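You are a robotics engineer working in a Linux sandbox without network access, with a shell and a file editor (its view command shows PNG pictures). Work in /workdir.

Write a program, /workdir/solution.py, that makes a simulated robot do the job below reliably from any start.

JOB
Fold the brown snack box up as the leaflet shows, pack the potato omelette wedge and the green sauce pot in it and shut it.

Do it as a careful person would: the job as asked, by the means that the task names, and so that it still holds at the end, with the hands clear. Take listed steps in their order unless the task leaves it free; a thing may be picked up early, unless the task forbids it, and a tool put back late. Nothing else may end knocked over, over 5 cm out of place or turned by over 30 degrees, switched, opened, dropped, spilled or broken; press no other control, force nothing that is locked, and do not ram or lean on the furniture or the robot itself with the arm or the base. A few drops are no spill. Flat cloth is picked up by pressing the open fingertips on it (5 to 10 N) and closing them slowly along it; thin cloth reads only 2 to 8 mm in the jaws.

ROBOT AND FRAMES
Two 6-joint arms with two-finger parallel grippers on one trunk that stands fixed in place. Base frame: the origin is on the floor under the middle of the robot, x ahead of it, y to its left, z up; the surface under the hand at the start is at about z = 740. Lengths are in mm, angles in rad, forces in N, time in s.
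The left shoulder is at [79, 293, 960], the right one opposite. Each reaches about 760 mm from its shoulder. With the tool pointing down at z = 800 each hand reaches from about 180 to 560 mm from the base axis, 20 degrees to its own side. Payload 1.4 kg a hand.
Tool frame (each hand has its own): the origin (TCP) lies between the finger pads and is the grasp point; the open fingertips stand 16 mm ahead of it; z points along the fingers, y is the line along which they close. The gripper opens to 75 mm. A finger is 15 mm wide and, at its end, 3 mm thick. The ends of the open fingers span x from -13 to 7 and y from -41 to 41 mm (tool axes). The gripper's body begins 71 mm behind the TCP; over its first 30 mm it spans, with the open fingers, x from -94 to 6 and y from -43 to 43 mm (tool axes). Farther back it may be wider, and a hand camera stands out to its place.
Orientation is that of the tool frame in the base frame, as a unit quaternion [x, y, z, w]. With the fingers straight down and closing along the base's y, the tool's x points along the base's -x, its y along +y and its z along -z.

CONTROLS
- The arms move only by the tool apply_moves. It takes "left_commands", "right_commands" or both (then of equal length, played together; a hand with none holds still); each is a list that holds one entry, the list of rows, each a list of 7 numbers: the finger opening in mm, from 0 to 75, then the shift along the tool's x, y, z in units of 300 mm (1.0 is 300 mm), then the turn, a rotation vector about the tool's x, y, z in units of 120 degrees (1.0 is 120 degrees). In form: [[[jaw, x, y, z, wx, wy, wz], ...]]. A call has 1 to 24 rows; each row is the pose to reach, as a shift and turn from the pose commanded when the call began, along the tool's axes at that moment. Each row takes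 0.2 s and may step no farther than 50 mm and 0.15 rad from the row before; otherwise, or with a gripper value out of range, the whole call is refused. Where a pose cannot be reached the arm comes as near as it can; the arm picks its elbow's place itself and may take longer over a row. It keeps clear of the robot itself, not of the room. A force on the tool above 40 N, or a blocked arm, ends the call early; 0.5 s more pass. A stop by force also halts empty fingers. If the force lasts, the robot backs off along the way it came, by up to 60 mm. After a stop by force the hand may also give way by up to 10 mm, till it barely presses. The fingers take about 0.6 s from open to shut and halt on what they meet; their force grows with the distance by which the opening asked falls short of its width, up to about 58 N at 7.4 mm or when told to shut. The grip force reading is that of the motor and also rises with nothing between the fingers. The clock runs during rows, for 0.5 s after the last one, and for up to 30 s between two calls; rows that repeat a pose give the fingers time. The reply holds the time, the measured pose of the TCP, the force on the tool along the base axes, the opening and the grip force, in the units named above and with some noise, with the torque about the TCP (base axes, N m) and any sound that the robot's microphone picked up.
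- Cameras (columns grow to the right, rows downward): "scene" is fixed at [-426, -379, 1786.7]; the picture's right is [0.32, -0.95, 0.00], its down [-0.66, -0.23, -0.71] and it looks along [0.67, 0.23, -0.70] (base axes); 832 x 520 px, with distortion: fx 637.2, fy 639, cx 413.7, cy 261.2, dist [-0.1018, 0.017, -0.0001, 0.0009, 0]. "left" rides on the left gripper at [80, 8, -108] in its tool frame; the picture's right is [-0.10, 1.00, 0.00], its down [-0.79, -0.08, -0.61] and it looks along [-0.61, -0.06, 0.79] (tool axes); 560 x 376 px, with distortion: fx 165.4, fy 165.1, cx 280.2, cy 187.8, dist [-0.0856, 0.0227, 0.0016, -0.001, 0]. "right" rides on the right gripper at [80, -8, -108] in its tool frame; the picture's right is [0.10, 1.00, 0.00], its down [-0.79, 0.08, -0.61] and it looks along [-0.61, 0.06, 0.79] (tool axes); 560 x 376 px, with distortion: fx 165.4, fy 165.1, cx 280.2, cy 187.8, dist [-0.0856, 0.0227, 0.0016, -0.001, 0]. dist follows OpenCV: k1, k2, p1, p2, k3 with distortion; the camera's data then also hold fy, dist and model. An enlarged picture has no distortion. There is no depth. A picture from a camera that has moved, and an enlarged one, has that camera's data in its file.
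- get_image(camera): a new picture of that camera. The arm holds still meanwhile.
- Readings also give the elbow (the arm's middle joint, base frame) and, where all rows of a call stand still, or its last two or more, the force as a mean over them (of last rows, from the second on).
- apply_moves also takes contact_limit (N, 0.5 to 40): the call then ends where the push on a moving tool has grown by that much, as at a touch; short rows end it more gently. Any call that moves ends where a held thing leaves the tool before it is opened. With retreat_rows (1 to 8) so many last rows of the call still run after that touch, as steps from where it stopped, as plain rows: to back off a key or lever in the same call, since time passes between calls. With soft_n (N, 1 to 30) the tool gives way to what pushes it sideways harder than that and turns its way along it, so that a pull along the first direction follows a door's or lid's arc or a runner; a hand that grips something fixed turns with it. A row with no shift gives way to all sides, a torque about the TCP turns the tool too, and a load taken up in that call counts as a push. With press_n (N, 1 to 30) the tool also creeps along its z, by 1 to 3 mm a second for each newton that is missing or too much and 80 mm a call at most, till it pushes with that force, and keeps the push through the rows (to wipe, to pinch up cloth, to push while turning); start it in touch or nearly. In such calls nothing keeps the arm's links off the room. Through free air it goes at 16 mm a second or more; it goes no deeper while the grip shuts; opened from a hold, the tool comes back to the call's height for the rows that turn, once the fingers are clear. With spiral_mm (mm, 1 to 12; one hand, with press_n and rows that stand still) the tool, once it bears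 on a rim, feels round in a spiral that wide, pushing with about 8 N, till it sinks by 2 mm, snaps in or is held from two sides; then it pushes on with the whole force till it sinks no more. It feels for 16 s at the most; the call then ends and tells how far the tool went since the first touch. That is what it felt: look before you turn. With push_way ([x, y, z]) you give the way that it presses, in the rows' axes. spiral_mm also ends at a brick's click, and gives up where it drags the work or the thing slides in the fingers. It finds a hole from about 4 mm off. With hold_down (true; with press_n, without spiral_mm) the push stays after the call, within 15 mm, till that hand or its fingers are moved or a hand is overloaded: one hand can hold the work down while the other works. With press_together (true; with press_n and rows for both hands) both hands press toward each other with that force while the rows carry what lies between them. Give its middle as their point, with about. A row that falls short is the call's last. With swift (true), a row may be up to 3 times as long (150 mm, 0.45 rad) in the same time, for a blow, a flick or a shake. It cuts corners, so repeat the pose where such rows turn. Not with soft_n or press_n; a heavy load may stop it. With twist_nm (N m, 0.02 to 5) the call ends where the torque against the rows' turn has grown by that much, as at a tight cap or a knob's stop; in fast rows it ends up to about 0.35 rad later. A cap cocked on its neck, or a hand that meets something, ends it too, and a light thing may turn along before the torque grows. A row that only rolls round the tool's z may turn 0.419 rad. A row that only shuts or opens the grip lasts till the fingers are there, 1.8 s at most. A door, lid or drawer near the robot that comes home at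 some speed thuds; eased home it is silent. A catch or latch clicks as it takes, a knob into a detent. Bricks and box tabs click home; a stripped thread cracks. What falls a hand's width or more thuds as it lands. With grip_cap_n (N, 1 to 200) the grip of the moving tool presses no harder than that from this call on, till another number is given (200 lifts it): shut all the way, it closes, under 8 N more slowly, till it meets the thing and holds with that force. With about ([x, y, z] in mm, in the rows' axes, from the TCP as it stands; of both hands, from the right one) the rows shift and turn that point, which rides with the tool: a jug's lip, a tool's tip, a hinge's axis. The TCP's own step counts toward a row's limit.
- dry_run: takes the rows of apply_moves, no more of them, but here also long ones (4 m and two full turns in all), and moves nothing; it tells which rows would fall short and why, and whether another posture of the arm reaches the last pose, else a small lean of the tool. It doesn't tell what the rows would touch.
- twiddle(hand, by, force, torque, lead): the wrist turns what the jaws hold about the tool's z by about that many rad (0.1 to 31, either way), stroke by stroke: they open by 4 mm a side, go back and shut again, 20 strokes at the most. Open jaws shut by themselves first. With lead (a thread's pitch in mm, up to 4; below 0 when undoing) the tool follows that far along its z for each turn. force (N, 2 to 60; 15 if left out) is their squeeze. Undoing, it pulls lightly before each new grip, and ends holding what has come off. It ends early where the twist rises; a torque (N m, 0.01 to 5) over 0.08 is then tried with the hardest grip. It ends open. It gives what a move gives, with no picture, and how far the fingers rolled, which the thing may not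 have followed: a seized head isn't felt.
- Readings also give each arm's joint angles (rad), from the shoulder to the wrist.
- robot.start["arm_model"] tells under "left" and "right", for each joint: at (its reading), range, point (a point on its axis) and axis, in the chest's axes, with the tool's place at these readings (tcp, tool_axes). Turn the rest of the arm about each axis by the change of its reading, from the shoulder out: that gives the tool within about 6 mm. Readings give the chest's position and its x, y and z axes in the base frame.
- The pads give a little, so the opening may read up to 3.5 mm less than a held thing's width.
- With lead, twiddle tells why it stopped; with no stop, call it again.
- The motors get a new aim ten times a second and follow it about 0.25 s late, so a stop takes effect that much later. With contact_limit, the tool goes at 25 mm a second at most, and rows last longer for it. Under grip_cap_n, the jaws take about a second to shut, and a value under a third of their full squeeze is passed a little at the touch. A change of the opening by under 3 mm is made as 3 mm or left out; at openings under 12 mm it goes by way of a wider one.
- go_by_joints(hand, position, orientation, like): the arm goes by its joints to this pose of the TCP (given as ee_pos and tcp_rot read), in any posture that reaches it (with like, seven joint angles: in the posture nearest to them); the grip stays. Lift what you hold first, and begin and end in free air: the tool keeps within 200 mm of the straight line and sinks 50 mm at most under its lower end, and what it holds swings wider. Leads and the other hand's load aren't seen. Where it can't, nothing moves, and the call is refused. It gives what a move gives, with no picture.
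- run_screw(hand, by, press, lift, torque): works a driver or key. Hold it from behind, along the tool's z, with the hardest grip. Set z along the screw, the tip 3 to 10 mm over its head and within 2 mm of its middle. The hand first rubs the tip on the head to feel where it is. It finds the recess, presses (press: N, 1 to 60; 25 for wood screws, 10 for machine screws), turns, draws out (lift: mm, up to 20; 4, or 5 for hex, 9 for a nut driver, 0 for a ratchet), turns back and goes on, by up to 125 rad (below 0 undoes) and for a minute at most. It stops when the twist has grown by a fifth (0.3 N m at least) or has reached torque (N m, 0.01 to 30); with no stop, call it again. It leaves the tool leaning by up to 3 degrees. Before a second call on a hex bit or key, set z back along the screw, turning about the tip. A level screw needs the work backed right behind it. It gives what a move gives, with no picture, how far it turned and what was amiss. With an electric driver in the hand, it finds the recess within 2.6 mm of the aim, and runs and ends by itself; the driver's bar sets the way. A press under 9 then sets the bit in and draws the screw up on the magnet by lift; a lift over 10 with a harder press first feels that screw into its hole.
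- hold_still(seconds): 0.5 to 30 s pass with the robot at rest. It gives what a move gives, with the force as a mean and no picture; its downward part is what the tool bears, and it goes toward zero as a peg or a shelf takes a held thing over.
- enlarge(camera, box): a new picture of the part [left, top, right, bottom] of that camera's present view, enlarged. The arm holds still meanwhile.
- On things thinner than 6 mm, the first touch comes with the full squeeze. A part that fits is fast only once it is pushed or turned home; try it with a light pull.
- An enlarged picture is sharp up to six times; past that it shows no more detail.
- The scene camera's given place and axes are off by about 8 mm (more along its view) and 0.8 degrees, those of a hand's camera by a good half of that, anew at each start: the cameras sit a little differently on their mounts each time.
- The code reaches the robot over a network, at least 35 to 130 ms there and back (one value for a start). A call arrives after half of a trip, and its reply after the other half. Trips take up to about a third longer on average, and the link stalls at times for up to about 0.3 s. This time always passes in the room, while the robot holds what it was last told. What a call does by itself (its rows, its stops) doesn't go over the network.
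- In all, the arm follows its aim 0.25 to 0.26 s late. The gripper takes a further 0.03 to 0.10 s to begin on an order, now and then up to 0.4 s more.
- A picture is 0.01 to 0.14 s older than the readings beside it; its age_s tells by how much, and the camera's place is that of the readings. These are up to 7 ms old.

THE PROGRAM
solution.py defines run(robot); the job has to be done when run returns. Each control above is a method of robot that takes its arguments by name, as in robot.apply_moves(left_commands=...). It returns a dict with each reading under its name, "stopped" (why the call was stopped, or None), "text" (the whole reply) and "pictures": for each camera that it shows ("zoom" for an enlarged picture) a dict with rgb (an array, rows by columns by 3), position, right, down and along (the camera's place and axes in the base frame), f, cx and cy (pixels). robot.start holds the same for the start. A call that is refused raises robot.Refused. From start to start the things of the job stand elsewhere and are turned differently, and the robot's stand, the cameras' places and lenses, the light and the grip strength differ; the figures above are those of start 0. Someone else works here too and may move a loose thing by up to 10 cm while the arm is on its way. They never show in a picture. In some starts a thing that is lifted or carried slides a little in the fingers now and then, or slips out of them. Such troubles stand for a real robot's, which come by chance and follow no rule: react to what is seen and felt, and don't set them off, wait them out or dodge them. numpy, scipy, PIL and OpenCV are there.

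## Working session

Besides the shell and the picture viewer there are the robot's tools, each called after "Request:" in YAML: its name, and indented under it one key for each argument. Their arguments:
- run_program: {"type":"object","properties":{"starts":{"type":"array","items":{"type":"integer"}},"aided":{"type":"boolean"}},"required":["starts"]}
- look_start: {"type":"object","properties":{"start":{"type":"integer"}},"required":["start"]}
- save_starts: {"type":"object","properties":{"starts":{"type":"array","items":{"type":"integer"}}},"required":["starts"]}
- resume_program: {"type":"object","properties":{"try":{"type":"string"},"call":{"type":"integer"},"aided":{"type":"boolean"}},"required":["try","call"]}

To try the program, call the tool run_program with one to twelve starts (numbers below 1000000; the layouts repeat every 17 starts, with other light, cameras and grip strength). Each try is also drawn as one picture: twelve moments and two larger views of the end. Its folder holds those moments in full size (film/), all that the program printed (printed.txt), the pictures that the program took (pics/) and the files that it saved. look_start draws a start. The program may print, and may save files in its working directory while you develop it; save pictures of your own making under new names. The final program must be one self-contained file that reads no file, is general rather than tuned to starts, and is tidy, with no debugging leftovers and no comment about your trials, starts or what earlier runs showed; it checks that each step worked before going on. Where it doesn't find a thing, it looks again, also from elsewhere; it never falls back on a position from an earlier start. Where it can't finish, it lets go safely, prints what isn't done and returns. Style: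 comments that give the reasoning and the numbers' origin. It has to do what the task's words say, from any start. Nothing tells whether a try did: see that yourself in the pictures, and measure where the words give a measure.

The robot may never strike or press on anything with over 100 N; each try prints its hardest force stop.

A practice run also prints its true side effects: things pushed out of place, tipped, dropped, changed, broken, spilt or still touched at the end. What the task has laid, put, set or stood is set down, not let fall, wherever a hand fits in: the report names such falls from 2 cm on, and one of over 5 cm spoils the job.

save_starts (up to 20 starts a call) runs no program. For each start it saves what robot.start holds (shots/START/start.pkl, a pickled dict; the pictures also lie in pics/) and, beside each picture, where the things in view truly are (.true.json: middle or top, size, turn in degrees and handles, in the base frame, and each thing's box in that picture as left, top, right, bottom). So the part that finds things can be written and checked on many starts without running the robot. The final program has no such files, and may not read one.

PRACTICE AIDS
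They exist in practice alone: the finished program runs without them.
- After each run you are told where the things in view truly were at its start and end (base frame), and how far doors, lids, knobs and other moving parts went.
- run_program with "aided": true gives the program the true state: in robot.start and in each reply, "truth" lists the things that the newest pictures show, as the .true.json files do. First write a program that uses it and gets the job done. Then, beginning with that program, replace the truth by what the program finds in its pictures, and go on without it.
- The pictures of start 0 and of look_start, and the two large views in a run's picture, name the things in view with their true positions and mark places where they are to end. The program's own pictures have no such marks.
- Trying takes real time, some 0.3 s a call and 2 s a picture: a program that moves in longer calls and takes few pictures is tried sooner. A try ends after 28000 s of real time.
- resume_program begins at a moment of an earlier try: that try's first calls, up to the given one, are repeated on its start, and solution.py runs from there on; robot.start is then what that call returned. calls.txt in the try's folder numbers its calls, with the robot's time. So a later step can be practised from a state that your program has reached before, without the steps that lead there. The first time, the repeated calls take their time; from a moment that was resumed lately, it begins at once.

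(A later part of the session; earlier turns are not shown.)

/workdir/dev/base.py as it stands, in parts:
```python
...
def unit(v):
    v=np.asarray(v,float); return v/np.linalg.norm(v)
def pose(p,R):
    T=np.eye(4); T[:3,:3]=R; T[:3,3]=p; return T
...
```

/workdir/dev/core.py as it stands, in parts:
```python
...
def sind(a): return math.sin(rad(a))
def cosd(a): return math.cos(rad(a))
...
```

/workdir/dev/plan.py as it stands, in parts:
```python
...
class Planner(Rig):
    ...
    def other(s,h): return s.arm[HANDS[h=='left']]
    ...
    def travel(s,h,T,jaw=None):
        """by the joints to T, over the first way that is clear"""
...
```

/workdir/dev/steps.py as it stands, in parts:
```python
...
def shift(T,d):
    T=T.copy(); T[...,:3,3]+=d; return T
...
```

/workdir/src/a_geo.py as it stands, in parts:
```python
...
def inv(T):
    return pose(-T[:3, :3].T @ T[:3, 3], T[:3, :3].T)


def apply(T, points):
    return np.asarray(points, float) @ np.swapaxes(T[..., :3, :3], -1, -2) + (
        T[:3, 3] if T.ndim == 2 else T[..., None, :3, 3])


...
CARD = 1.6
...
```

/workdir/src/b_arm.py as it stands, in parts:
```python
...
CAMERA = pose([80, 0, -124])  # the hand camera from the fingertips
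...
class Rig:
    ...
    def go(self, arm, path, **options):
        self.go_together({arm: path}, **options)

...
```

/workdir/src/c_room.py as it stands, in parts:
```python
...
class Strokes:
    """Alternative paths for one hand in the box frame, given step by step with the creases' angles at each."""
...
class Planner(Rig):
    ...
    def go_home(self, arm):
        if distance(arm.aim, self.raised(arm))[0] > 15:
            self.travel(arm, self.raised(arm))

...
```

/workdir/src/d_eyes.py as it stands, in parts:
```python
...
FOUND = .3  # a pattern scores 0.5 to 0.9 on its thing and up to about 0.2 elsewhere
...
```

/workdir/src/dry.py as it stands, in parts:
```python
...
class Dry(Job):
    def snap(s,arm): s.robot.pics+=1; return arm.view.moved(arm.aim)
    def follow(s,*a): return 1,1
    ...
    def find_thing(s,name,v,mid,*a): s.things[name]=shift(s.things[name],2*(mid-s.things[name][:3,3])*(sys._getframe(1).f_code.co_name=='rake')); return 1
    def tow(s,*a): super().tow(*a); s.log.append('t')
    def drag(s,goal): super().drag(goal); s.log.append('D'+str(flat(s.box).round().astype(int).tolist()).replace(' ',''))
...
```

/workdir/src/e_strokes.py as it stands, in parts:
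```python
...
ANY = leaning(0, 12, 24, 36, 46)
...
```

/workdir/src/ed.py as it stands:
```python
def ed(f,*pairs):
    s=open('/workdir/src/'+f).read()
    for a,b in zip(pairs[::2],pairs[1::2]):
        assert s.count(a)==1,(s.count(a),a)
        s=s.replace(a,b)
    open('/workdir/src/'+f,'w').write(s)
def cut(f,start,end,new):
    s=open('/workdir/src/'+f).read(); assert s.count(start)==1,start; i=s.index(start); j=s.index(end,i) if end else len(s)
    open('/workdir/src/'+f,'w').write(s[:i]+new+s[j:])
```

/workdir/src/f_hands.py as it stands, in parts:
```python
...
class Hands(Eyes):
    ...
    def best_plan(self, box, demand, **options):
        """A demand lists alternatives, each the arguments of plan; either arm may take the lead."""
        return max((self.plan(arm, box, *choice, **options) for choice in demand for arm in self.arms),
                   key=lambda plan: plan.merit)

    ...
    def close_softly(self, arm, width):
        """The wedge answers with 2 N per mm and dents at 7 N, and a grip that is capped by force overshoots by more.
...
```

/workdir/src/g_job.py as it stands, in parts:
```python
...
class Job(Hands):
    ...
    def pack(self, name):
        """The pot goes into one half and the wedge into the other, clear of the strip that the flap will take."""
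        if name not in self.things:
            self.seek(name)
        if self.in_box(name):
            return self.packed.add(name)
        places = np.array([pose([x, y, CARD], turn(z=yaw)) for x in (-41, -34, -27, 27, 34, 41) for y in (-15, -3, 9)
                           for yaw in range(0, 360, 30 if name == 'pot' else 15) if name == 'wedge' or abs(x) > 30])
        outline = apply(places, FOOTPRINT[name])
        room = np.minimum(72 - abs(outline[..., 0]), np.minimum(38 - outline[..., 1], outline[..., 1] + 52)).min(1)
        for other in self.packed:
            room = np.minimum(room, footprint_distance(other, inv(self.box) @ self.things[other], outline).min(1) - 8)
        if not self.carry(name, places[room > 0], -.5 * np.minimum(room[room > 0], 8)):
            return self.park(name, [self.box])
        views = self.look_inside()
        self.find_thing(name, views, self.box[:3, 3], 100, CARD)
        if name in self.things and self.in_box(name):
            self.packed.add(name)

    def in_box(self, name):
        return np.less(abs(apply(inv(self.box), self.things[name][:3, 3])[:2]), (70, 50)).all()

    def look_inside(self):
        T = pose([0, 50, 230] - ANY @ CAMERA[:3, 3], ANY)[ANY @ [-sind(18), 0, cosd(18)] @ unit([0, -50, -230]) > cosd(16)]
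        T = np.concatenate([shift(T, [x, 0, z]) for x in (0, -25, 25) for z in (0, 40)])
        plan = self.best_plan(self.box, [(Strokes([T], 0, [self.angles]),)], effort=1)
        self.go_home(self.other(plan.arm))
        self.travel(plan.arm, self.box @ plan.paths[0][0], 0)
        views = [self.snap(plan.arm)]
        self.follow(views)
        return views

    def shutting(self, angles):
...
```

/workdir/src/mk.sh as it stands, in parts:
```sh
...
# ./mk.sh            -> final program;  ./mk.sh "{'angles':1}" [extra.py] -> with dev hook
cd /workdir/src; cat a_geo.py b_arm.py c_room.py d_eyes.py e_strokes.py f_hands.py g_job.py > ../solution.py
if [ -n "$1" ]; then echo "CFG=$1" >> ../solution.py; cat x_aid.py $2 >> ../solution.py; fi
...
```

View /workdir/v.png

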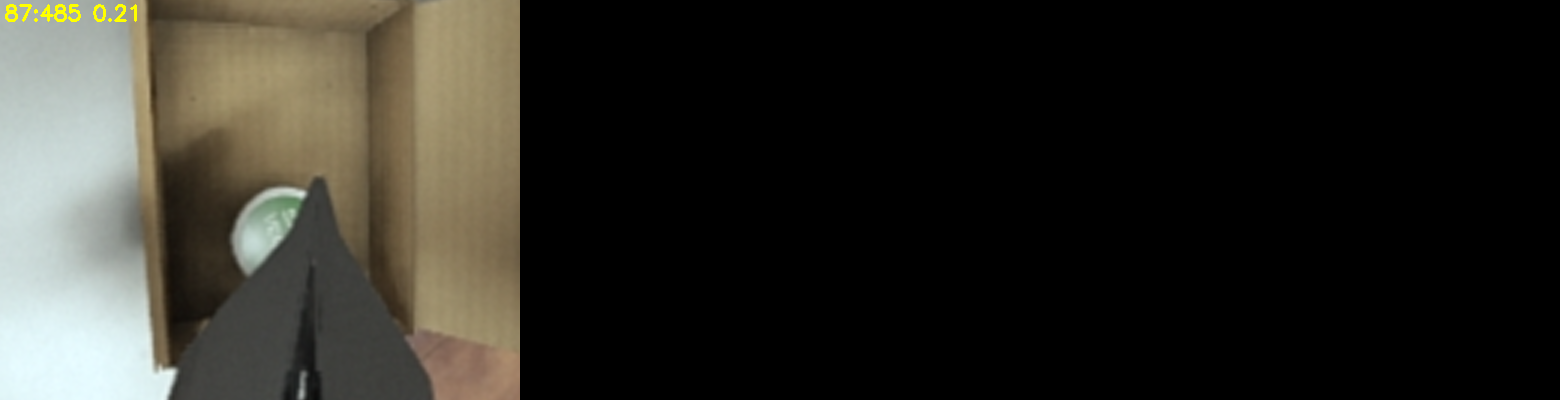

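```bash
cd /workdir/src
python - <<'E'
from ed import *
ed('g_job.py','''        views = self.look_inside()
        self.find_thing(name, views, self.box[:3, 3], 100, CARD)
        if name in self.things and self.in_box(name):
''','''        if self.look_inside(name) and self.in_box(name):
''','''    def look_inside(self):
        T = pose([0, 50, 230] - ANY @ CAMERA[:3, 3], ANY)[ANY @ [-sind(18), 0, cosd(18)] @ unit([0, -50, -230]) > cosd(16)]
        T = np.concatenate([shift(T, [x, 0, z]) for x in (0, -25, 25) for z in (0, 40)])
        plan = self.best_plan(self.box, [(Strokes([T], 0, [self.angles]),)], effort=1)
        self.go_home(self.other(plan.arm))
        self.travel(plan.arm, self.box @ plan.paths[0][0], 0)
        views = [self.snap(plan.arm)]
        self.follow(views)
        return views
''','''    def look_inside(self, name):
        """Find a thing that has been put into the box; from a second place if glare hides it from the first."""
        spot = apply(inv(self.box), self.things[name][:3, 3])
        for eye in np.array([[spot[0] / 2, 50, 230], [-spot[0], 10, 250]]):
            # The fingertips stand 33 degrees off the tool's axis in the picture, so the thing is kept well short of that.
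            R = ANY[ANY @ [-sind(12), 0, cosd(12)] @ unit(spot - eye) > cosd(15)]
            T = np.concatenate([pose(eye + [x, 0, z] - R @ CAMERA[:3, 3], R) for x in (0, -25, 25) for z in (0, 40)])
            plan = self.best_plan(self.box, [(Strokes([T], 0, [self.angles]),)], effort=1)
            self.go_home(self.other(plan.arm))
            self.travel(plan.arm, self.box @ plan.paths[0][0], 0)
            views = [self.snap(plan.arm)]
            self.follow(views)
            if self.find_thing(name, views, self.box[:3, 3], 100, CARD) > FOUND:
                return True
        return False
''')
ed('dry.py',"    def tow(s,*a)","    def close_softly(s,arm,w): s.go(arm,[(arm.aim,w)])\n    def tow(s,*a)")
E
cp -r /workdir/src /workdir/src_before_wrap
sed -n 110,354p d_eyes.py
```

```text
def table_grid(middle, reach, cell):
    ticks = np.arange(-reach, reach + cell / 2, cell)
    return np.stack(np.meshgrid(middle[0] + ticks, middle[1] + ticks, [TABLE], indexing='ij'), -1)[:, :, 0]


def match(views, gauge, pattern, middle, reach, cell, yaws):
    """Slide and turn a pattern of (x, y, z, weight) over the table; give the best pose and its score.

    The score is 1 where all of the pattern is seen and agrees.
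    """
    rim = math.ceil(norm(pattern[:, :2]).max() / cell)
    grid = table_grid(middle, cell * (reach // cell + rim), cell)
    levels = {z: agreement(views, gauge, grid + z * UP) for z in np.unique(pattern[:, 2])}
    best = None, -1
    for yaw in yaws:
        score = 0
        for z, level in levels.items():
            own, kernel = pattern[pattern[:, 2] == z], np.zeros((2 * rim + 1,) * 2, 'f4')
            np.add.at(kernel, tuple(np.rint(own[:, :3] @ turn(z=yaw)[:2].T / cell).astype(int).T + rim), own[:, 3])
            score = score + cv2.matchTemplate(level, kernel, cv2.TM_CCORR) / abs(pattern[:, 3]).sum()
        score = cv2.GaussianBlur(score, (3, 3), .7)
        if score.max() > best[1]:
            peak = np.add(np.unravel_index(score.argmax(), score.shape), rim)
            best = on_table(*grid[tuple(peak)][:2], yaw), score.max()
    return best


def outline_pattern(polygons, z, band, cell):
    """A pattern that asks for the colour inside the polygons and against it in a band around them."""
    half = math.ceil((max(abs(p[:, :2]).max() for p in polygons) + band) / cell) + 1
    inside = np.zeros((2 * half + 1,) * 2, 'u1')
    for polygon in polygons:
        cv2.fillPoly(inside, [np.rint((polygon[:, 1::-1] / cell + half) * 16).astype(int)], 1, shift=4)
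    outside = (cv2.distanceTransform(1 - inside, cv2.DIST_L2, 5) * cell <= band) & (inside == 0)
    cells = np.argwhere(inside | outside)
    return np.c_[(cells - half) * cell, np.full(len(cells), z), 2.0 * inside[tuple(cells.T)] - 1]


def box_pattern(angles):
    """Points all over the panels, at heights rounded to 20 mm."""
    points, frames = [], panel_frames(angles)
    for name, corners in OUTLINES.items():
        grid = np.meshgrid(*(np.arange(low + 4, high, 10) for low, high in zip(corners.min(0), corners.max(0))), [0])
        points.append(apply(frames[name], np.stack(grid, -1).reshape(-1, 3)))
    x, y, z = np.concatenate(points).T
    return np.c_[x, y, 20 * np.round(z / 20), np.ones(len(x))]


# ------------------------------------------------------------------ the box's edges in a picture

def edge_points(spacing=5):
    """Points along all outlines: panel, the crease that they lie on (0 for a cut edge), x, y, direction."""
    points = []
    for index, (name, corners) in enumerate(OUTLINES.items()):
        own = [k for k, other in enumerate(NAMES) if k and name in (other, PANELS[other][0])]
        for a, b in zip(corners, np.roll(corners, -1, 0)):
            for along in np.linspace(3, norm(b - a) - 3, int(norm(b - a) / spacing)) if norm(b - a) > 12 else ():
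                p = a + unit(b - a) * along
                crease = [k for k in own if abs(np.dot(p - PANELS[NAMES[k]][1], PANELS[NAMES[k]][2])) < .1]
                tab = 2 * (p[1] > 188 and 27 < abs(p[0]) < 62)  # the inner wall's two tabs stand out by 2
                points.append((index, max(crease, default=0), p[0], p[1] + tab, *unit(b - a)))
    return np.array(points)


EDGES = edge_points()
EDGE_PANEL, EDGE_CREASE = EDGES[:, :2].astype(int).T


def folded(frames, panels, points):
    return apply(np.array(list(frames.values()))[panels], points[:, None])[:, 0]


def panel_hits(frames, eye, points):
    """For each panel, how far along the line from the eye (0) to each point (1) it is met; inf for a miss."""
    hits = np.full((len(frames), len(points)), np.inf)
    for k, (name, frame) in enumerate(frames.items()):
        start = apply(inv(frame), eye)
        rays = apply(inv(frame), points) - start
        part = (CARD / 2 - start[2]) / (rays[:, 2] + 1e-9)
        offsets = (start[:2] + part[:, None] * rays[:, :2])[:, None] - OUTLINES[name]
        sides = np.roll(OUTLINES[name], -1, 0) - OUTLINES[name]
        inside = (sides[:, 0] * offsets[..., 1] >= sides[:, 1] * offsets[..., 0]).all(1) & (part > 0)
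        hits[k, inside] = part[inside]
    return hits


def silhouette(view, box, angles):
    """The edge points with no card before or behind them: panel, place on the blank, pixel, outward normal."""
    frames, to_camera = panel_frames(angles), inv(view.camera()) @ box
    eye, R = inv(to_camera)[:3, 3], np.array(list(frames.values()))[EDGE_PANEL, :3, :3]
    blank = np.c_[EDGES[:, 2:4], np.full(len(EDGES), CARD / 2)]
    P, along, face = folded(frames, EDGE_PANEL, blank), (R[..., :2] @ EDGES[:, 4:, None])[..., 0], R[..., 2]
    outward, side, reach = np.cross(along, face), unit(np.cross(along, P - eye)), norm(P - eye)
    facing = (side * outward).sum(1)
    side *= np.sign(facing)[:, None]
    blank[:, 2] += np.sign((side * face).sum(1)) * CARD / 2  # of the card's two faces, the one that shows outermost
    local = apply(to_camera, folded(frames, EDGE_PANEL, blank))
    pixels = view.pixels(local)
    normals = unit((view.pixels(local + along @ to_camera[:3, :3].T) - pixels)[:, ::-1] * [1, -1])
    normals *= np.sign(((view.pixels(local + side @ to_camera[:3, :3].T) - pixels) * normals).sum(1))[:, None]
    bend = np.abs([99] + [angles[name] for name in CREASES])[EDGE_CREASE]
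    use = np.flatnonzero((local[:, 2] > 15) & view.within(pixels, 4) & (abs(facing) > .1) & (bend > 25))
    beyond = P[use] + side[use] * np.maximum(2.5, 3 * reach[use] / view.focal[0])[:, None]
    hits = panel_hits(frames, eye, np.r_[beyond, P[use] + side[use] * 1.2]).min(0).reshape(2, -1)
    use = use[np.isinf(hits).all(0) & view.unhidden(apply(box, P[use]))]
    return EDGE_PANEL[use], blank[use], pixels[use], normals[use]


def find_edges(view, pixels, normals, reach):
    """Search along each normal for the step from card to something less yellow: its offset, and if found."""
    steps = np.arange(-reach - 4, reach + 5.0)
    line = pixels[:, None] + steps[:, None] * normals[:, None]
    C = sum(view.read(line + k * normals[:, None, ::-1] * [1, -1]) for k in range(-2, 3)) / 5 - view.arm.card
    inner, outer = (C[:, :-8] + C[:, 1:-7] + C[:, 2:-6]) / 3, (C[:, 6:-2] + C[:, 7:-1] + C[:, 8:]) / 3
    drop = inner[..., 0] - outer[..., 0]
    # The table is 0.1 less yellow than the card; the robot's black parts are told by their darkness.
    good = (drop > .045) & (abs(inner[..., 0] - .03) < .1) & (inner[..., 2] > -1.2) & (outer[..., 2] > inner[..., 2] - .9)
    strength = good * view.within(line[:, 4:-4]) * np.minimum(drop, .2) * (1 - .4 * (steps[4:-4] / reach) ** 2)
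    rows, peak = np.arange(len(C)), strength.argmax(1)
    # Sub-pixel place: how much of the window around the peak has the card's colour.
    profile = (C[rows[:, None], peak[:, None] + np.arange(9)] * ((inner - outer)[rows, peak] * [1, 2, 0])[:, None]).sum(-1)
    low, high = profile[:, 7:].mean(1, keepdims=True), profile[:, :2].mean(1, keepdims=True)
    share = np.clip((profile[:, 1:8] - low) / (high - low + 1e-9), -.2, 1.2)
    return steps[4:-4][peak] + share.sum(1) - 3.5, strength[rows, peak] > 0


# The filter's state: both arms' errors, the box's x, y and yaw, and the creases' angles.
ARM_PART, BOX_PART, ANGLE_PART = (np.arange(18), np.arange(18, 36)), np.arange(36, 39), np.arange(39, 49)
FOUND = .3  # a pattern scores 0.5 to 0.9 on its thing and up to about 0.2 elsewhere
JITTER = np.array([.3] * 3 + [.0012] * 3)  # what the arm model misses at each picture: mm and rad


class Eyes(Planner):
    """Keeps the estimates of the arms, the box and the things up to date from pictures."""

    def __init__(self, robot):
        super().__init__(robot)
        self.spread = np.diag(np.r_[ERROR_SPREAD, ERROR_SPREAD, [30, 30, 6], [.01] * 10] ** 2)

    def snap(self, arm):
        arm.view = View(self.robot.get_image(camera=arm.name)['pictures'][arm.name], arm, self.other(arm))
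        return arm.view

    def state(self):
        return np.r_[self.arms[0].errors, self.arms[1].errors, flat(self.box), [self.angles[n] for n in CREASES]]

    def set_state(self, x):
        for arm, part in zip(self.arms, ARM_PART):
            before = arm.real(arm.q_aim)[0]
            arm.errors = x[part]
            arm.aim = arm.real(arm.q_aim)[0] @ inv(before) @ arm.aim
        self.box, self.angles = on_table(*x[BOX_PART]), dict(zip(CREASES, x[ANGLE_PART]))

    def doubt(self, part, spread):
        self.spread[part, part] += np.square(spread)

    def expect(self, **creases):
        self.angles = {**self.angles, **creases}

    def fit(self, view, reaches=(14, 8, 4, 3)):
        """One iterated Kalman update from the box's silhouette; gives the edges that agree and those looked for."""
        start, x = np.r_[self.state(), np.zeros(6)], np.r_[self.state(), np.zeros(6)]
        prior = np.diag(np.r_[np.zeros(49), JITTER ** -2.0])
        prior[:49, :49] = np.linalg.inv(self.spread)
        own = ARM_PART[view.arm is self.arms[1]]

        def camera(x):
            return small(x[49:]) @ inv(view.camera(x[own])) @ on_table(*x[BOX_PART])

        def points(x):
            return folded(panel_frames(dict(zip(CREASES, x[ANGLE_PART]))), panels, blank)

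        def misses(to_camera, P):
            return ((view.pixels(apply(to_camera, P)) - seen) * normals).sum(1)

        for reach in reaches:
            panels, blank, pixels, normals = silhouette(view, view.camera() @ camera(x), dict(zip(CREASES, x[ANGLE_PART])))
            sought = len(panels)
            if sought < 8:
                return 0, sought
            offsets, found = find_edges(view, pixels, normals, reach)
            panels, blank, normals = panels[found], blank[found], normals[found]
            seen, to_camera, P = pixels[found] + offsets[found, None] * normals, camera(x), points(x)
            miss, J = misses(to_camera, P), np.zeros((len(P), len(x)))
            for k in np.r_[own, 36:55]:
                moved = x + 1e-5 * (np.arange(len(x)) == k)
                J[:, k] = ((misses(to_camera, points(moved)) if k in ANGLE_PART else misses(camera(moved), P)) - miss) / 1e-5
            step = np.zeros(len(x))
            for scale in reach / 2 / 1.5 ** np.arange(4) + .2:
                # An edge point is good to about 1 px; those far beyond the shrinking scale lose their say.
                weight = 1 / (1 + ((miss + J @ step) / scale) ** 2) ** 2
                information = J.T @ (J * weight[:, None]) + prior
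                step = -np.linalg.solve(information, J.T @ (weight * miss) + prior @ (x - start))
            x += step
        self.set_state(x[:49])
        self.spread = np.linalg.inv(information)[:49, :49]
        return (abs(miss + J @ step) < 1.2).sum(), sought

    def telling(self, view, names):
        """The information (per square degree) that the silhouette in a view would give on these creases.

        The box's place in the picture counts as unknown to 2 mm, and ten neighbouring points as one.
        """
        panels, blank, pixels, normals = silhouette(view, self.box, self.angles)
        count, to_camera = len(names), inv(view.camera()) @ self.box
        if len(panels) < 8:
            return np.zeros((count, count))
        frames = panel_frames(self.angles)
        P, above_it = (apply(to_camera, folded(frames, panels, blank + z * UP)) for z in (0, 1))
        # Edge-on, a panel shows only its dark flutes; and near points jump too far in the picture to be traced.
        use = view.within(pixels, 20) & (norm(P) > 165) & (abs(((above_it - P) * unit(P)).sum(1)) > .25)
        moved = [folded(panel_frames({**self.angles, name: self.angles[name] + 1}), panels, blank) for name in names]
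        moved += [folded(frames, panels, blank) + way for way in np.eye(3)]
        J = ((view.pixels(apply(to_camera, moved)) - pixels) * normals).sum(-1)[:, use]
        spread = np.linalg.inv(J @ J.T / 10 + np.diag([1e-4] * count + [.25] * 3))
        return np.linalg.inv(spread[:count, :count])

    def find_blank(self, views):
        # Each camera has its own colour cast, so all colours are taken relative to the card's. The blank
        # covers about a fifth of the table in front of the robot and is the yellowest large thing there.
        for arm in self.arms:
            samples = [view.sample(table_grid((450, 0), 280, 8)) for view in views if view.arm is arm]
            colours = np.concatenate([colours[seen] for colours, seen in samples])
            ranks = np.argsort(colours[:, 0])[int(.87 * len(colours)):int(.95 * len(colours))]
            arm.card = np.median(colours[ranks], 0)
        pattern = outline_pattern(list(OUTLINES.values()), 0, 0, 8)
        self.box, score = match(views, by_colour(like_card), pattern, (400, -80), 320, 8, range(0, 360, 5))
        return score

    def find_leaflet(self, views):
        """By its three rows of three drawings; w is the height along the leaning sheet."""
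        pattern = [(u + du, .452 * w + dy, .892 * w, weight) for w in (50, 140, 222) for dy in (-5, 5)
                   for columns, spots, weight in (((-135, 0, 133), (-16, -8, 0, 8, 16), 1), ((-200, -68, 66, 198), (-6, 6), -1))
                   for u in columns for du in spots]
        pattern += [(u + du, .452 * w, .892 * w, -1) for w in (7, 98, 275) for u in (-135, 0, 133) for du in (-16, -8, 0, 8, 16)]
        leaflet, score = match(views, by_colour(like_drawing), np.array(pattern), (620, -200), 420, 7, range(-200, 20, 3))
        self.leaflet = leaflet if score > FOUND else None
        return score

    def find_table_edge(self, views):
        """The straight line near the box with most of the red floor just before it and least just behind it."""
        grid = table_grid(self.box[:3, 3], 360, 4)
        floor, best = np.maximum(agreement(views, by_colour(like_floor), grid), 0).ravel(), -1
        for angle in range(-70, 71):
            inward = np.array([cosd(angle), sind(angle)])
```

```bash
cd /workdir/src; sed -n 1,318p e_strokes.py
```

```text
# ------------------------------------------------------------------ strokes, all in the box frame

FRONT_WALL = 'front', 'top', 'inner', 'ear+', 'ear-'  # the layers of the finished front wall
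OPEN = {'back': 91, 'lid': -30}  # the box stands, and the lid leans away so far that its flap is clear of the opening
X_WAY, Y_WAY = np.eye(3)[:2]


def pointing(roll):
    """Fingers straight down, with the camera's side toward that bearing."""
    return axes(-UP, [cosd(roll), sind(roll), 0])


def level(rolls, leans):
    """Orientations that lean only about the closing direction, so that both fingertips stay at one height."""
    return np.array([pointing(roll) @ turn(y=lean) for roll in rolls for lean in {*leans, *np.negative(leans)}])


def leaning(*leans):
    return np.array([turn(lean * sind(way), -lean * cosd(way)) @ pointing(roll) for lean in leans
                     for way in range(0, 360 if lean else 1, 30) for roll in range(0, 360, 30)])


# Leaning by more than about 46 degrees puts the gripper's body on the table.
ANY = leaning(0, 12, 24, 36, 46)
LEVEL = level(range(0, 360, 15), (0, 15, 28, 40))


def lean(T):
    return np.degrees(np.arccos(np.clip(-T[..., 2, 2], -1, 1)))


def lowest(R):
    """How far the shut fingertips' lowest corner lies under their middle."""
    return 5.5 * abs(R[..., 2, 0]) + 1.5 * abs(R[..., 2, 1])


def above(point, R, floor):
    """Poses at a point, raised where needed so that the fingertips stay above that height."""
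    T = pose(point, R)
    T[..., 2, 3] = np.maximum(T[..., 2, 3], floor + lowest(R))
    return T


def finger_edges(T, jaw):
    """Points on the long edges of both fingers, 31 on each, 2 mm apart from the tip back."""
    z = np.arange(0, 62, 2.0)
    thick, far, near = np.interp(z, [0, 30, 72], [2, 7, 23]), -np.interp(z, [0, 45, 62], [5, 45, 65]), 6 + 0 * z
    return apply(T, np.concatenate([np.c_[x, side * (jaw / 2 + y), -z] for side in (1, -1)
                                    for x, y in ((near, thick), (far, .6 * thick), (near, 0 * z), (far, 0 * z))]))


def to_touch(T, jaw, name, angles, way):
    """Slide poses along a way till the fingers just touch the panel's outside; and how far up the finger."""
    frame = panel_frames(angles)[name]
    X, local = apply(inv(frame), finger_edges(T, jaw)), way @ frame[:3, :3]
    slide = -X[..., 2] / local[2]
    spot = X[..., :2] + slide[..., None] * local[:2]
    slide[~((spot > OUTLINES[name].min(0) - 1) & (spot < OUTLINES[name].max(0) + 1)).all(-1)] = -99
    far = slide.max(-1)
    return shift(T, np.where(far > -99, far, 0)[..., None] * way), slide.argmax(-1) % 31 * 2.0


def holds(spots, states, jaw=50, R=LEVEL):
    """Open fingertips come down on a flat panel and pin it to the table."""
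    T = np.concatenate([above([x, y, 0], R, CARD) for x, y in spots])
    return Strokes([shift(T, 75 * UP)] + [T] * (len(states) - 1), jaw, states, cost=.1 * lean(T))


def slides(angles):
    """Upright fingers meet the card with their pads, which grip it a little better than the table does.

    The wider the panel under them, the less the blank turns on its way.
    """
    spots = [(0, 0, 0), (0, -180, 2), (35, 0, 3), (-35, 0, 3), (0, -93, 6), (0, 93, 6), (112, 0, 8), (-112, 0, 8)]
    T = np.array([pose([x, y, CARD], pointing(roll)) for x, y, _ in spots for roll in range(0, 360, 15)])
    cost = np.repeat([cost for *_, cost in spots], 24)
    on_card = np.min([panel_distance(name, np.eye(4), hand_points(COARSE[[0, 4]], T, 90)) for name in NAMES], 0).max(1) < 5
    return Strokes([shift(T[on_card], 75 * UP), T[on_card]], 70, [angles] * 2, cost=cost[on_card])


def wall_handles(name, *states):
    """The fingers take a standing wall by its upper half, and leave along themselves when the creases are as last given."""
    if name == 'front':
        R, spots = level((0, 180), (0, 20, 33, 45)), [(x, 59.5, 37) for x in (-50, -35, -20, 0, 20, 35, 50)]
    else:
        sign = 1 if name == 'wall+' else -1
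        R = turn(y=sign * (90 - states[0][name])) @ level((90, -90), (0, 15, 28, 40))
        spots = apply(panel_frames(states[0])[name], [(117 * sign, y, CARD / 2) for y in (-35, -10, 15, 30)])
    T = np.concatenate([pose(spot, R) for spot in spots])
    steps = [shift(T, 55 * UP), shift(T, 28 * UP)] + [T] * len(states) + [T @ pose(-k * UP) for k in (25, 50)]
    return Strokes(steps, 32, [states[0]] * 2 + [*states] + [states[-1]] * 2, FRONT_WALL if name == 'front' else (name,), .1 * lean(T))


def pinches(name, angles, missed):
    """One open finger beside the panel's edge and one behind its crease; then the hand tips up about the latter.

    It begins tilted by 2.3 degrees, which shares the push between the fingers. Where it has missed twice, it goes elsewhere.
    """
    crease, width = crease_frame(name)
    # The inner wall's bend is shared by two creases, so it needs more of it to stay up.
    tops = (46, 42) if name == 'inner' and angles['ear+'] < 45 else (46, 42, 37, 31, 25)
    # Its tabs stand out by 2 mm from 27 to 62 off the middle, and the fingertip must not straddle a tab's corner.
    spots = ((0, 0), (-44, 2), (44, 2)) if name == 'inner' else ((0, 0), (-25, 0), (25, 0))
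    paths, costs, tags = [], [], []
    for (y, tab), roll, top in itertools.product(spots, (90, -90), tops):
        T = pose([width + tab + 3.5 - 37.5, y, CARD / 2], turn(y=2.3) @ pointing(roll))
        paths.append([shift(T, 75 * UP), T] + [about([width - 66, y, 0], [0, -rad(k), 0]) @ T for k in (top / 2, top)])
        costs.append(abs(y) / 25 + (46 - top) / 3 + 12 * (missed.count((name, y, roll)) // 2)
                     + 4 * (sum(tag[::2] == (name, roll) for tag in missed) // 2))
        tags.append((name, y, roll))
    return Strokes(np.swapaxes(crease @ np.array(paths), 0, 1), 75, [angles] * 4, (name,), costs, tags)


def fold_pose(name, angles, along, R):
    """Shut fingertips behind a panel, under its free edge; and the way out of the panel there.

    They stick to the card and would ride over the edge as it falls away, so near upright they aim a third of the way down.
    """
    crease, width = crease_frame(name)
    crease, angle = panel_frames(angles)[PANELS[name][0]] @ crease, angles[name]
    radial = np.array([cosd(angle), 0, sind(angle)])
    bite = np.interp(angle, [15, 55, 90, 120, 150], [8, width / 4, width / 3, width / 3, 15])
    point = apply(crease, [0, along, CARD / 2] + width * radial - bite * (UP if angle < 80 else radial))
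    out = crease[:3, :3] @ ([1, 0, 0] if angle < 115 else [sind(angle), 0, -cosd(angle)])
    return to_touch(above(point, R, 2), 0, name, angles, out)[0], out


def folds(name, angles, along, peak):
    """The fingertips slide under a lifted panel's edge and push it over; their flank must not overhang that edge."""
    out = crease_frame(name)[0][:3, 0]
    X = finger_edges(above([0, 0, -99], ANY, 0), 0)
    overhang = np.subtract(*(np.where(X[..., 2] < z, -X @ out, -99).max(1) for z in (16, 4)))
    R, overhang = ANY[overhang < 2.6], overhang[overhang < 2.6]
    states = [{**angles, name: k} for k in np.maximum([0, 0, 50, 90, 125, peak], angles[name])]
    T = [fold_pose(name, state, along, R)[0] for state in states]
    return Strokes([shift(T[0], 60 * UP + 15 * out)] + T[1:], 0, states, (name,), .05 * lean(R) + 2 * overhang)


def ear_pose(name, angles, R):
    """Shut fingertips behind an ear, low down: higher up they would lean over it and jam it."""
    frame = panel_frames(angles)[name]
    out = unit(-frame[:3, 2] * [1, 1, 0])
    return *to_touch(pose(apply(frame, [105 if name == 'ear+' else -105, 101.6, 0]), R), 0, name, angles, out), out


def ear_pushes(name, angles, peak):
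    states = [{**angles, name: k} for k in np.maximum([-99, -99, 30, 70, 110, peak], angles[name])]
    T, up_finger, out = zip(*(ear_pose(name, state, ANY) for state in states))
    return Strokes([shift(T[0], 60 * UP + 12 * out[0]), *T[1:]], 0, states, (name,),
                   .05 * lean(ANY) + .1 * np.mean(up_finger, 0))


def wall_grips(name, angles):
    """The fingers come down astride a side wall, to the table, and hold it 2 degrees short of upright."""
    side = 1 if name == 'wall+' else -1
    R = turn(y=2 * side) @ level((90, -90), (0, 15, 28, 40))
    T = np.concatenate([above([81 * side, y, 0], R, CARD) for y in (-42, -25)])
    return Strokes([shift(T, 75 * UP), T], 36, [angles] * 2, (name,), .1 * lean(T))


def front_path(angles, x, roll, sideways):
    """The rear fingertip leads the inner wall up, over the ears and down, while the other comes before the front wall.

    Gives three poses that lead in, and (pose, jaw, way out of the card, angles) for each step of the stroke.
    The hand ends leaning sideways by that much.
    """
    front, bend = min(angles['front'], 80), angles['top'] + angles['inner']
    over, upright = front + bend > 125, np.clip(bend + 10, 40, 150)
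    steps = [(f, np.interp(f, [front, 84], [bend, bend if over else upright])) for f in np.linspace(front, 88 if over else 84, 15)]
    steps += [(np.interp(b, [55, 90, 135, 170], [86, 86, 86, 82] if over else [84, 76, 76, 82]), b)
              for b in np.linspace(upright, 167, 15)[1:]]
    path = []
    for f, b in steps:
        state = {**angles, 'front': f, 'top': min(b / 4, 20), 'inner': b - min(b / 4, 20)}
        state.update({ear: max(angles[ear], f) for ear in ('ear+', 'ear-')})
        frame, total = panel_frames(state)['inner'], f + b
        point, out = apply(frame, [x, 129 + np.interp(total, [20, 100], [48, 42]), 0]), -frame[:3, 2]
        R = turn(x=-np.interp(total, [60, 120, 170], [48, 40, 0])) @ pointing(roll)
        R = R @ turn(y=sideways * np.interp(total, [60, 170], [0, 1]))
        if total < 180:
            jaw = np.interp(point[2], [45, 95], [0, 52]) if b <= upright else 52
        else:
            jaw = apply(frame, [0, 129, 0])[1] + 11 - point[1]
        jaw *= jaw >= 12  # the gripper makes smaller openings by way of a wide one
        if total < 50:
            out = unit([0, 1, -total / 50])
            point[2] = max(point[2] - np.interp(total, [20, 50], [10, 0]), 3 + lowest(R))
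        T = pose(point + R[:, 1] * np.sign(R[1, 1]) * jaw / 2, R)
        T = to_touch(T, jaw, 'inner', state, out)[0] if total < 180 else shift(T, lowest(R) * UP)
        if over and b <= upright:
            # An inner wall that is over already would jam on the ears, so the front fingertip alone raises the front wall.
            frame, R, jaw = panel_frames(state)['front'], turn(x=f - 95) @ pointing(roll) @ turn(y=sideways), 52
            T, out = pose(apply(frame, [x, 110, -2]) - R[:, 1] * np.sign(R[1, 1]) * jaw / 2, R), -2.5 * frame[:3, 2]
        path.append((T, jaw, out, state))
    T, _, out, _ = path[0]
    if over:
        return [shift(T @ pose(-back * UP), 8 * unit(out)) for back in (60, 25, 0)], path
    return [shift(T, [0, 25, z]) for z in (60, 6, 0)], path


def front_strokes(angles, x):
    """The last step is the grip on the front wall, beside which the other hand needs room."""
    options = [(x, roll, sideways) for roll in (0, 180) for sideways in (0, 12, -12, 23, -23, 33, -33)]
    entries, paths = zip(*(front_path(angles, *option) for option in options))
    T = [np.array([path[k][0] for path in paths]) for k in range(0, len(paths[0]), 4)]
    _, jaws, _, states = zip(*paths[0][::4])
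    grip = T[-1].copy()
    grip[:, 1, 3] = 59.5
    return Strokes([np.array(entries)[:, 0], *T, grip], [jaws[0], *jaws, 6], [angles, *states, states[-1]], FRONT_WALL,
                   [abs(sideways) / 8 for *_, sideways in options], options)


def ridge_presses(angles, x):
    """The flat end of the shut fingers on the front wall's ridge, sloping so that it cannot slip off outward."""
    tilts = [(inward, sideways, roll) for inward in (12, 19, 26) for sideways in range(-30, 31, 10) for roll in (90, -90)]
    T = pose([x, 58, 67], np.array([turn(x=a) @ turn(y=b) @ pointing(roll) for a, b, roll in tilts]))
    state = {**angles, 'front': 90, 'top': 54, 'inner': 126}
    return Strokes([shift(T, 40 * UP), T], 0, [state] * 2, FRONT_WALL + ('wall+', 'wall-'),
                   [abs(a - 19) / 2 + abs(b) / 10 for a, b, _ in tilts])


def flap_lifts(angles):
    """The standing flap is the handle by which the lid comes off the table."""
    leans = [0, 15, -15, 30, -30] * 2
    grips = pose([0, -271, CARD / 2], np.array([axes(Y_WAY, X_WAY * (1 if k < 5 else -1)) @ turn(y=a) for k, a in enumerate(leans)]))
    states = [{**angles, 'back': max(b, angles['back']), 'lid': b / 2 or angles['lid'], 'flap': angles['flap'] - .7 * b}
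              for b in (0, 0, 6, 12, 18)]
    T = [panel_frames(state)['flap'] @ grips for state in states]
    return Strokes([shift(T[0], 60 * UP)] + T[1:], 30, states, ('flap', 'lid'), np.abs(leans) / 10)


def lid_pose(angles, R, along):
    """Shut fingertips on the lid's outside, that far from its crease; while it is low, under its far end."""
    frame = panel_frames(angles)['lid']
    point, out = apply(frame, [0, -124 - along, 0]), -frame[:3, 2]
    if slope(angles) < 60:
        point, out = apply(frame, [0, -241, 0]) - 18 * UP, -Y_WAY
    return *to_touch(above(point, R, 3), 0, 'lid', angles, out), out


def lid_raises(angles):
    """Shut fingertips push the lid up from behind until it is steep enough to be taken by its side."""
    stages = [(0, 0)] * 2 + [(16, 8), (30, 11), (48, 13), (60, 12)]
    states = [{**angles, 'back': back, 'lid': lid} if back + lid > slope(angles) else angles for back, lid in stages]
    T, up_finger, _ = zip(*(lid_pose(state, ANY, 85) for state in states))
    return Strokes([shift(T[0], [0, -45, 20]), *T[1:]], 0, states, ('flap', 'lid'), np.mean(up_finger, 0) + .03 * lean(ANY))


def lid_grips(angles):
    """The fingers take the lid by a side edge, low down, and lead it until the back wall stands and the lid leans away."""
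    sides, slants = np.array(list(itertools.product((1, -1), (24, 30, 38, 46)))).T
    grips = np.array([pose([58 * side, -152, CARD / 2], axes([-side * sind(slant), cosd(slant), 0], -side * X_WAY))
                      for side, slant in zip(sides, slants)])
    states = [{**angles, 'back': back, 'lid': lid}
              for back, lid in np.linspace((angles['back'], angles['lid']), list(OPEN.values()), 5)]
    T, out = [panel_frames(state)['lid'] @ grips for state in states], np.outer(36 * sides, X_WAY)
    return Strokes([shift(T[0], out), *T, shift(T[-1], out)], 30, [angles, *states, states[-1]], ('lid',), .05 * slants)


def lid_presses(angles):
    """Shut fingertips press the lid down, 90 from its crease, until it is 2 degrees past level."""
    states = [angles] + [{**angles, 'lid': lid} for lid in np.linspace(angles['lid'], 182 - angles['back'], 4)]
    T, up_finger, _ = zip(*(lid_pose(state, ANY, 90) for state in states))
    return Strokes([shift(T[0], 45 * UP), *T[1:]], 0, states, ('lid', 'flap', 'back', 'wall+', 'wall-'),
                   .4 * np.mean(up_finger, 0) + .1 * lean(ANY))


def front_stops(*states):
    """Shut fingertips stand before the front wall, so that the box cannot slide away from a push on its lid."""
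    R = ANY[ANY[:, 1, 2] < 0]
    T = np.concatenate([to_touch(pose([x, 66, 50], R), 0, 'front', states[0], Y_WAY)[0] for x in (0, -20, 20)])
    return Strokes([shift(T, [0, 25, 25])] + [T] * len(states), 0, [states[0], *states], FRONT_WALL,
                   abs(T[:, 0, 3]) / 8 + 8 * (T[:, 1, 2] + 1))


def corner_pose(angles, x, on_lid, on_flap, side, sideways):
    """One fingertip on the lid and one on the flap, that far from their crease.

    Gives the pose, the opening, and the direction from the rear fingertip to the front one.
    """
    frames = panel_frames(angles)
    rear, front = apply(frames['lid'], [x, on_lid - 241, 0]), apply(frames['flap'], [x, -on_flap - 241, 0])
    across = unit(front - rear)
    return pose((rear + front) / 2, axes(np.cross(across, X_WAY), side * X_WAY) @ turn(y=sideways)), norm(front - rear), across


def corner_leads(angles):
    """Fingers astride the flap's crease lead it forward until the back wall stands and the lid slopes by 33 degrees."""
    states = [{**angles, 'back': min(total - angles['lid'], 91), 'lid': max(total - 91, angles['lid']), 'flap': 120}
              for total in np.linspace(slope(angles), 124, 6)]
    options = [(x, *spots, side, sideways) for x in (0, -20, 20) for spots in ((26, 30), (23, 32))
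               for side in (1, -1) for sideways in (0, 15, -15, 30, -30)]
    T = np.array([[corner_pose(state, *option)[0] for option in options] for state in states])
    return Strokes([T[0] @ pose(-55 * UP), *T, T[-1] @ pose(-55 * UP)], 29, [angles, *states, states[-1]], ('lid', 'flap'),
                   [abs(x) / 8 + (26 - on_lid) + abs(sideways) / 10 for x, on_lid, _, _, sideways in options])


def corner_path(angles, *option):
    """Squeeze the flap's crease to 130 degrees and lead it down until its edge is 20 mm below the front wall's top."""
    states = [{**angles, 'lid': lid, 'flap': 130} for lid in np.linspace(angles['lid'], 166 - angles['back'], 7)]
    T, jaws, across = zip(*(corner_pose(state, *option) for state in states))
    astride = shift(T[0], (25 - jaws[0] / 2) * across[0])
    # The front fingertip lets the flap swing forward and does not sink meanwhile, since the wall is just below it.
    free = shift(T[-1], (jaws[0] - 50) / 2 * across[-1] + [0, 16, 4])
    tucked = {**states[-1], 'flap': angles['flap']}
    return ([astride @ pose(-50 * UP), astride, *T, free, free @ pose(-45 * UP)], [62, 62, *jaws, 50, 50],
            [angles, angles, *states, tucked, tucked])


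def corner_pinches(angles):
    """With the rear fingertip farther from the crease the hand leans less at the end, but its grip is less even."""
    options = [(x, *spots, side, sideways) for x in (0, -25, 25) for spots in ((26, 26), (29, 25), (32, 24))
               for side in (1, -1) for sideways in (0, 15, -15, 30, -30)]
    paths = [corner_path(angles, *option) for option in options]
    return Strokes(np.swapaxes([path[0] for path in paths], 0, 1), paths[0][1], paths[0][2], ('lid', 'flap') + FRONT_WALL,
                   [abs(x) / 12 + abs(on_lid - 29) / 2 + abs(sideways) / 10 for x, on_lid, _, _, sideways in options], options)
```

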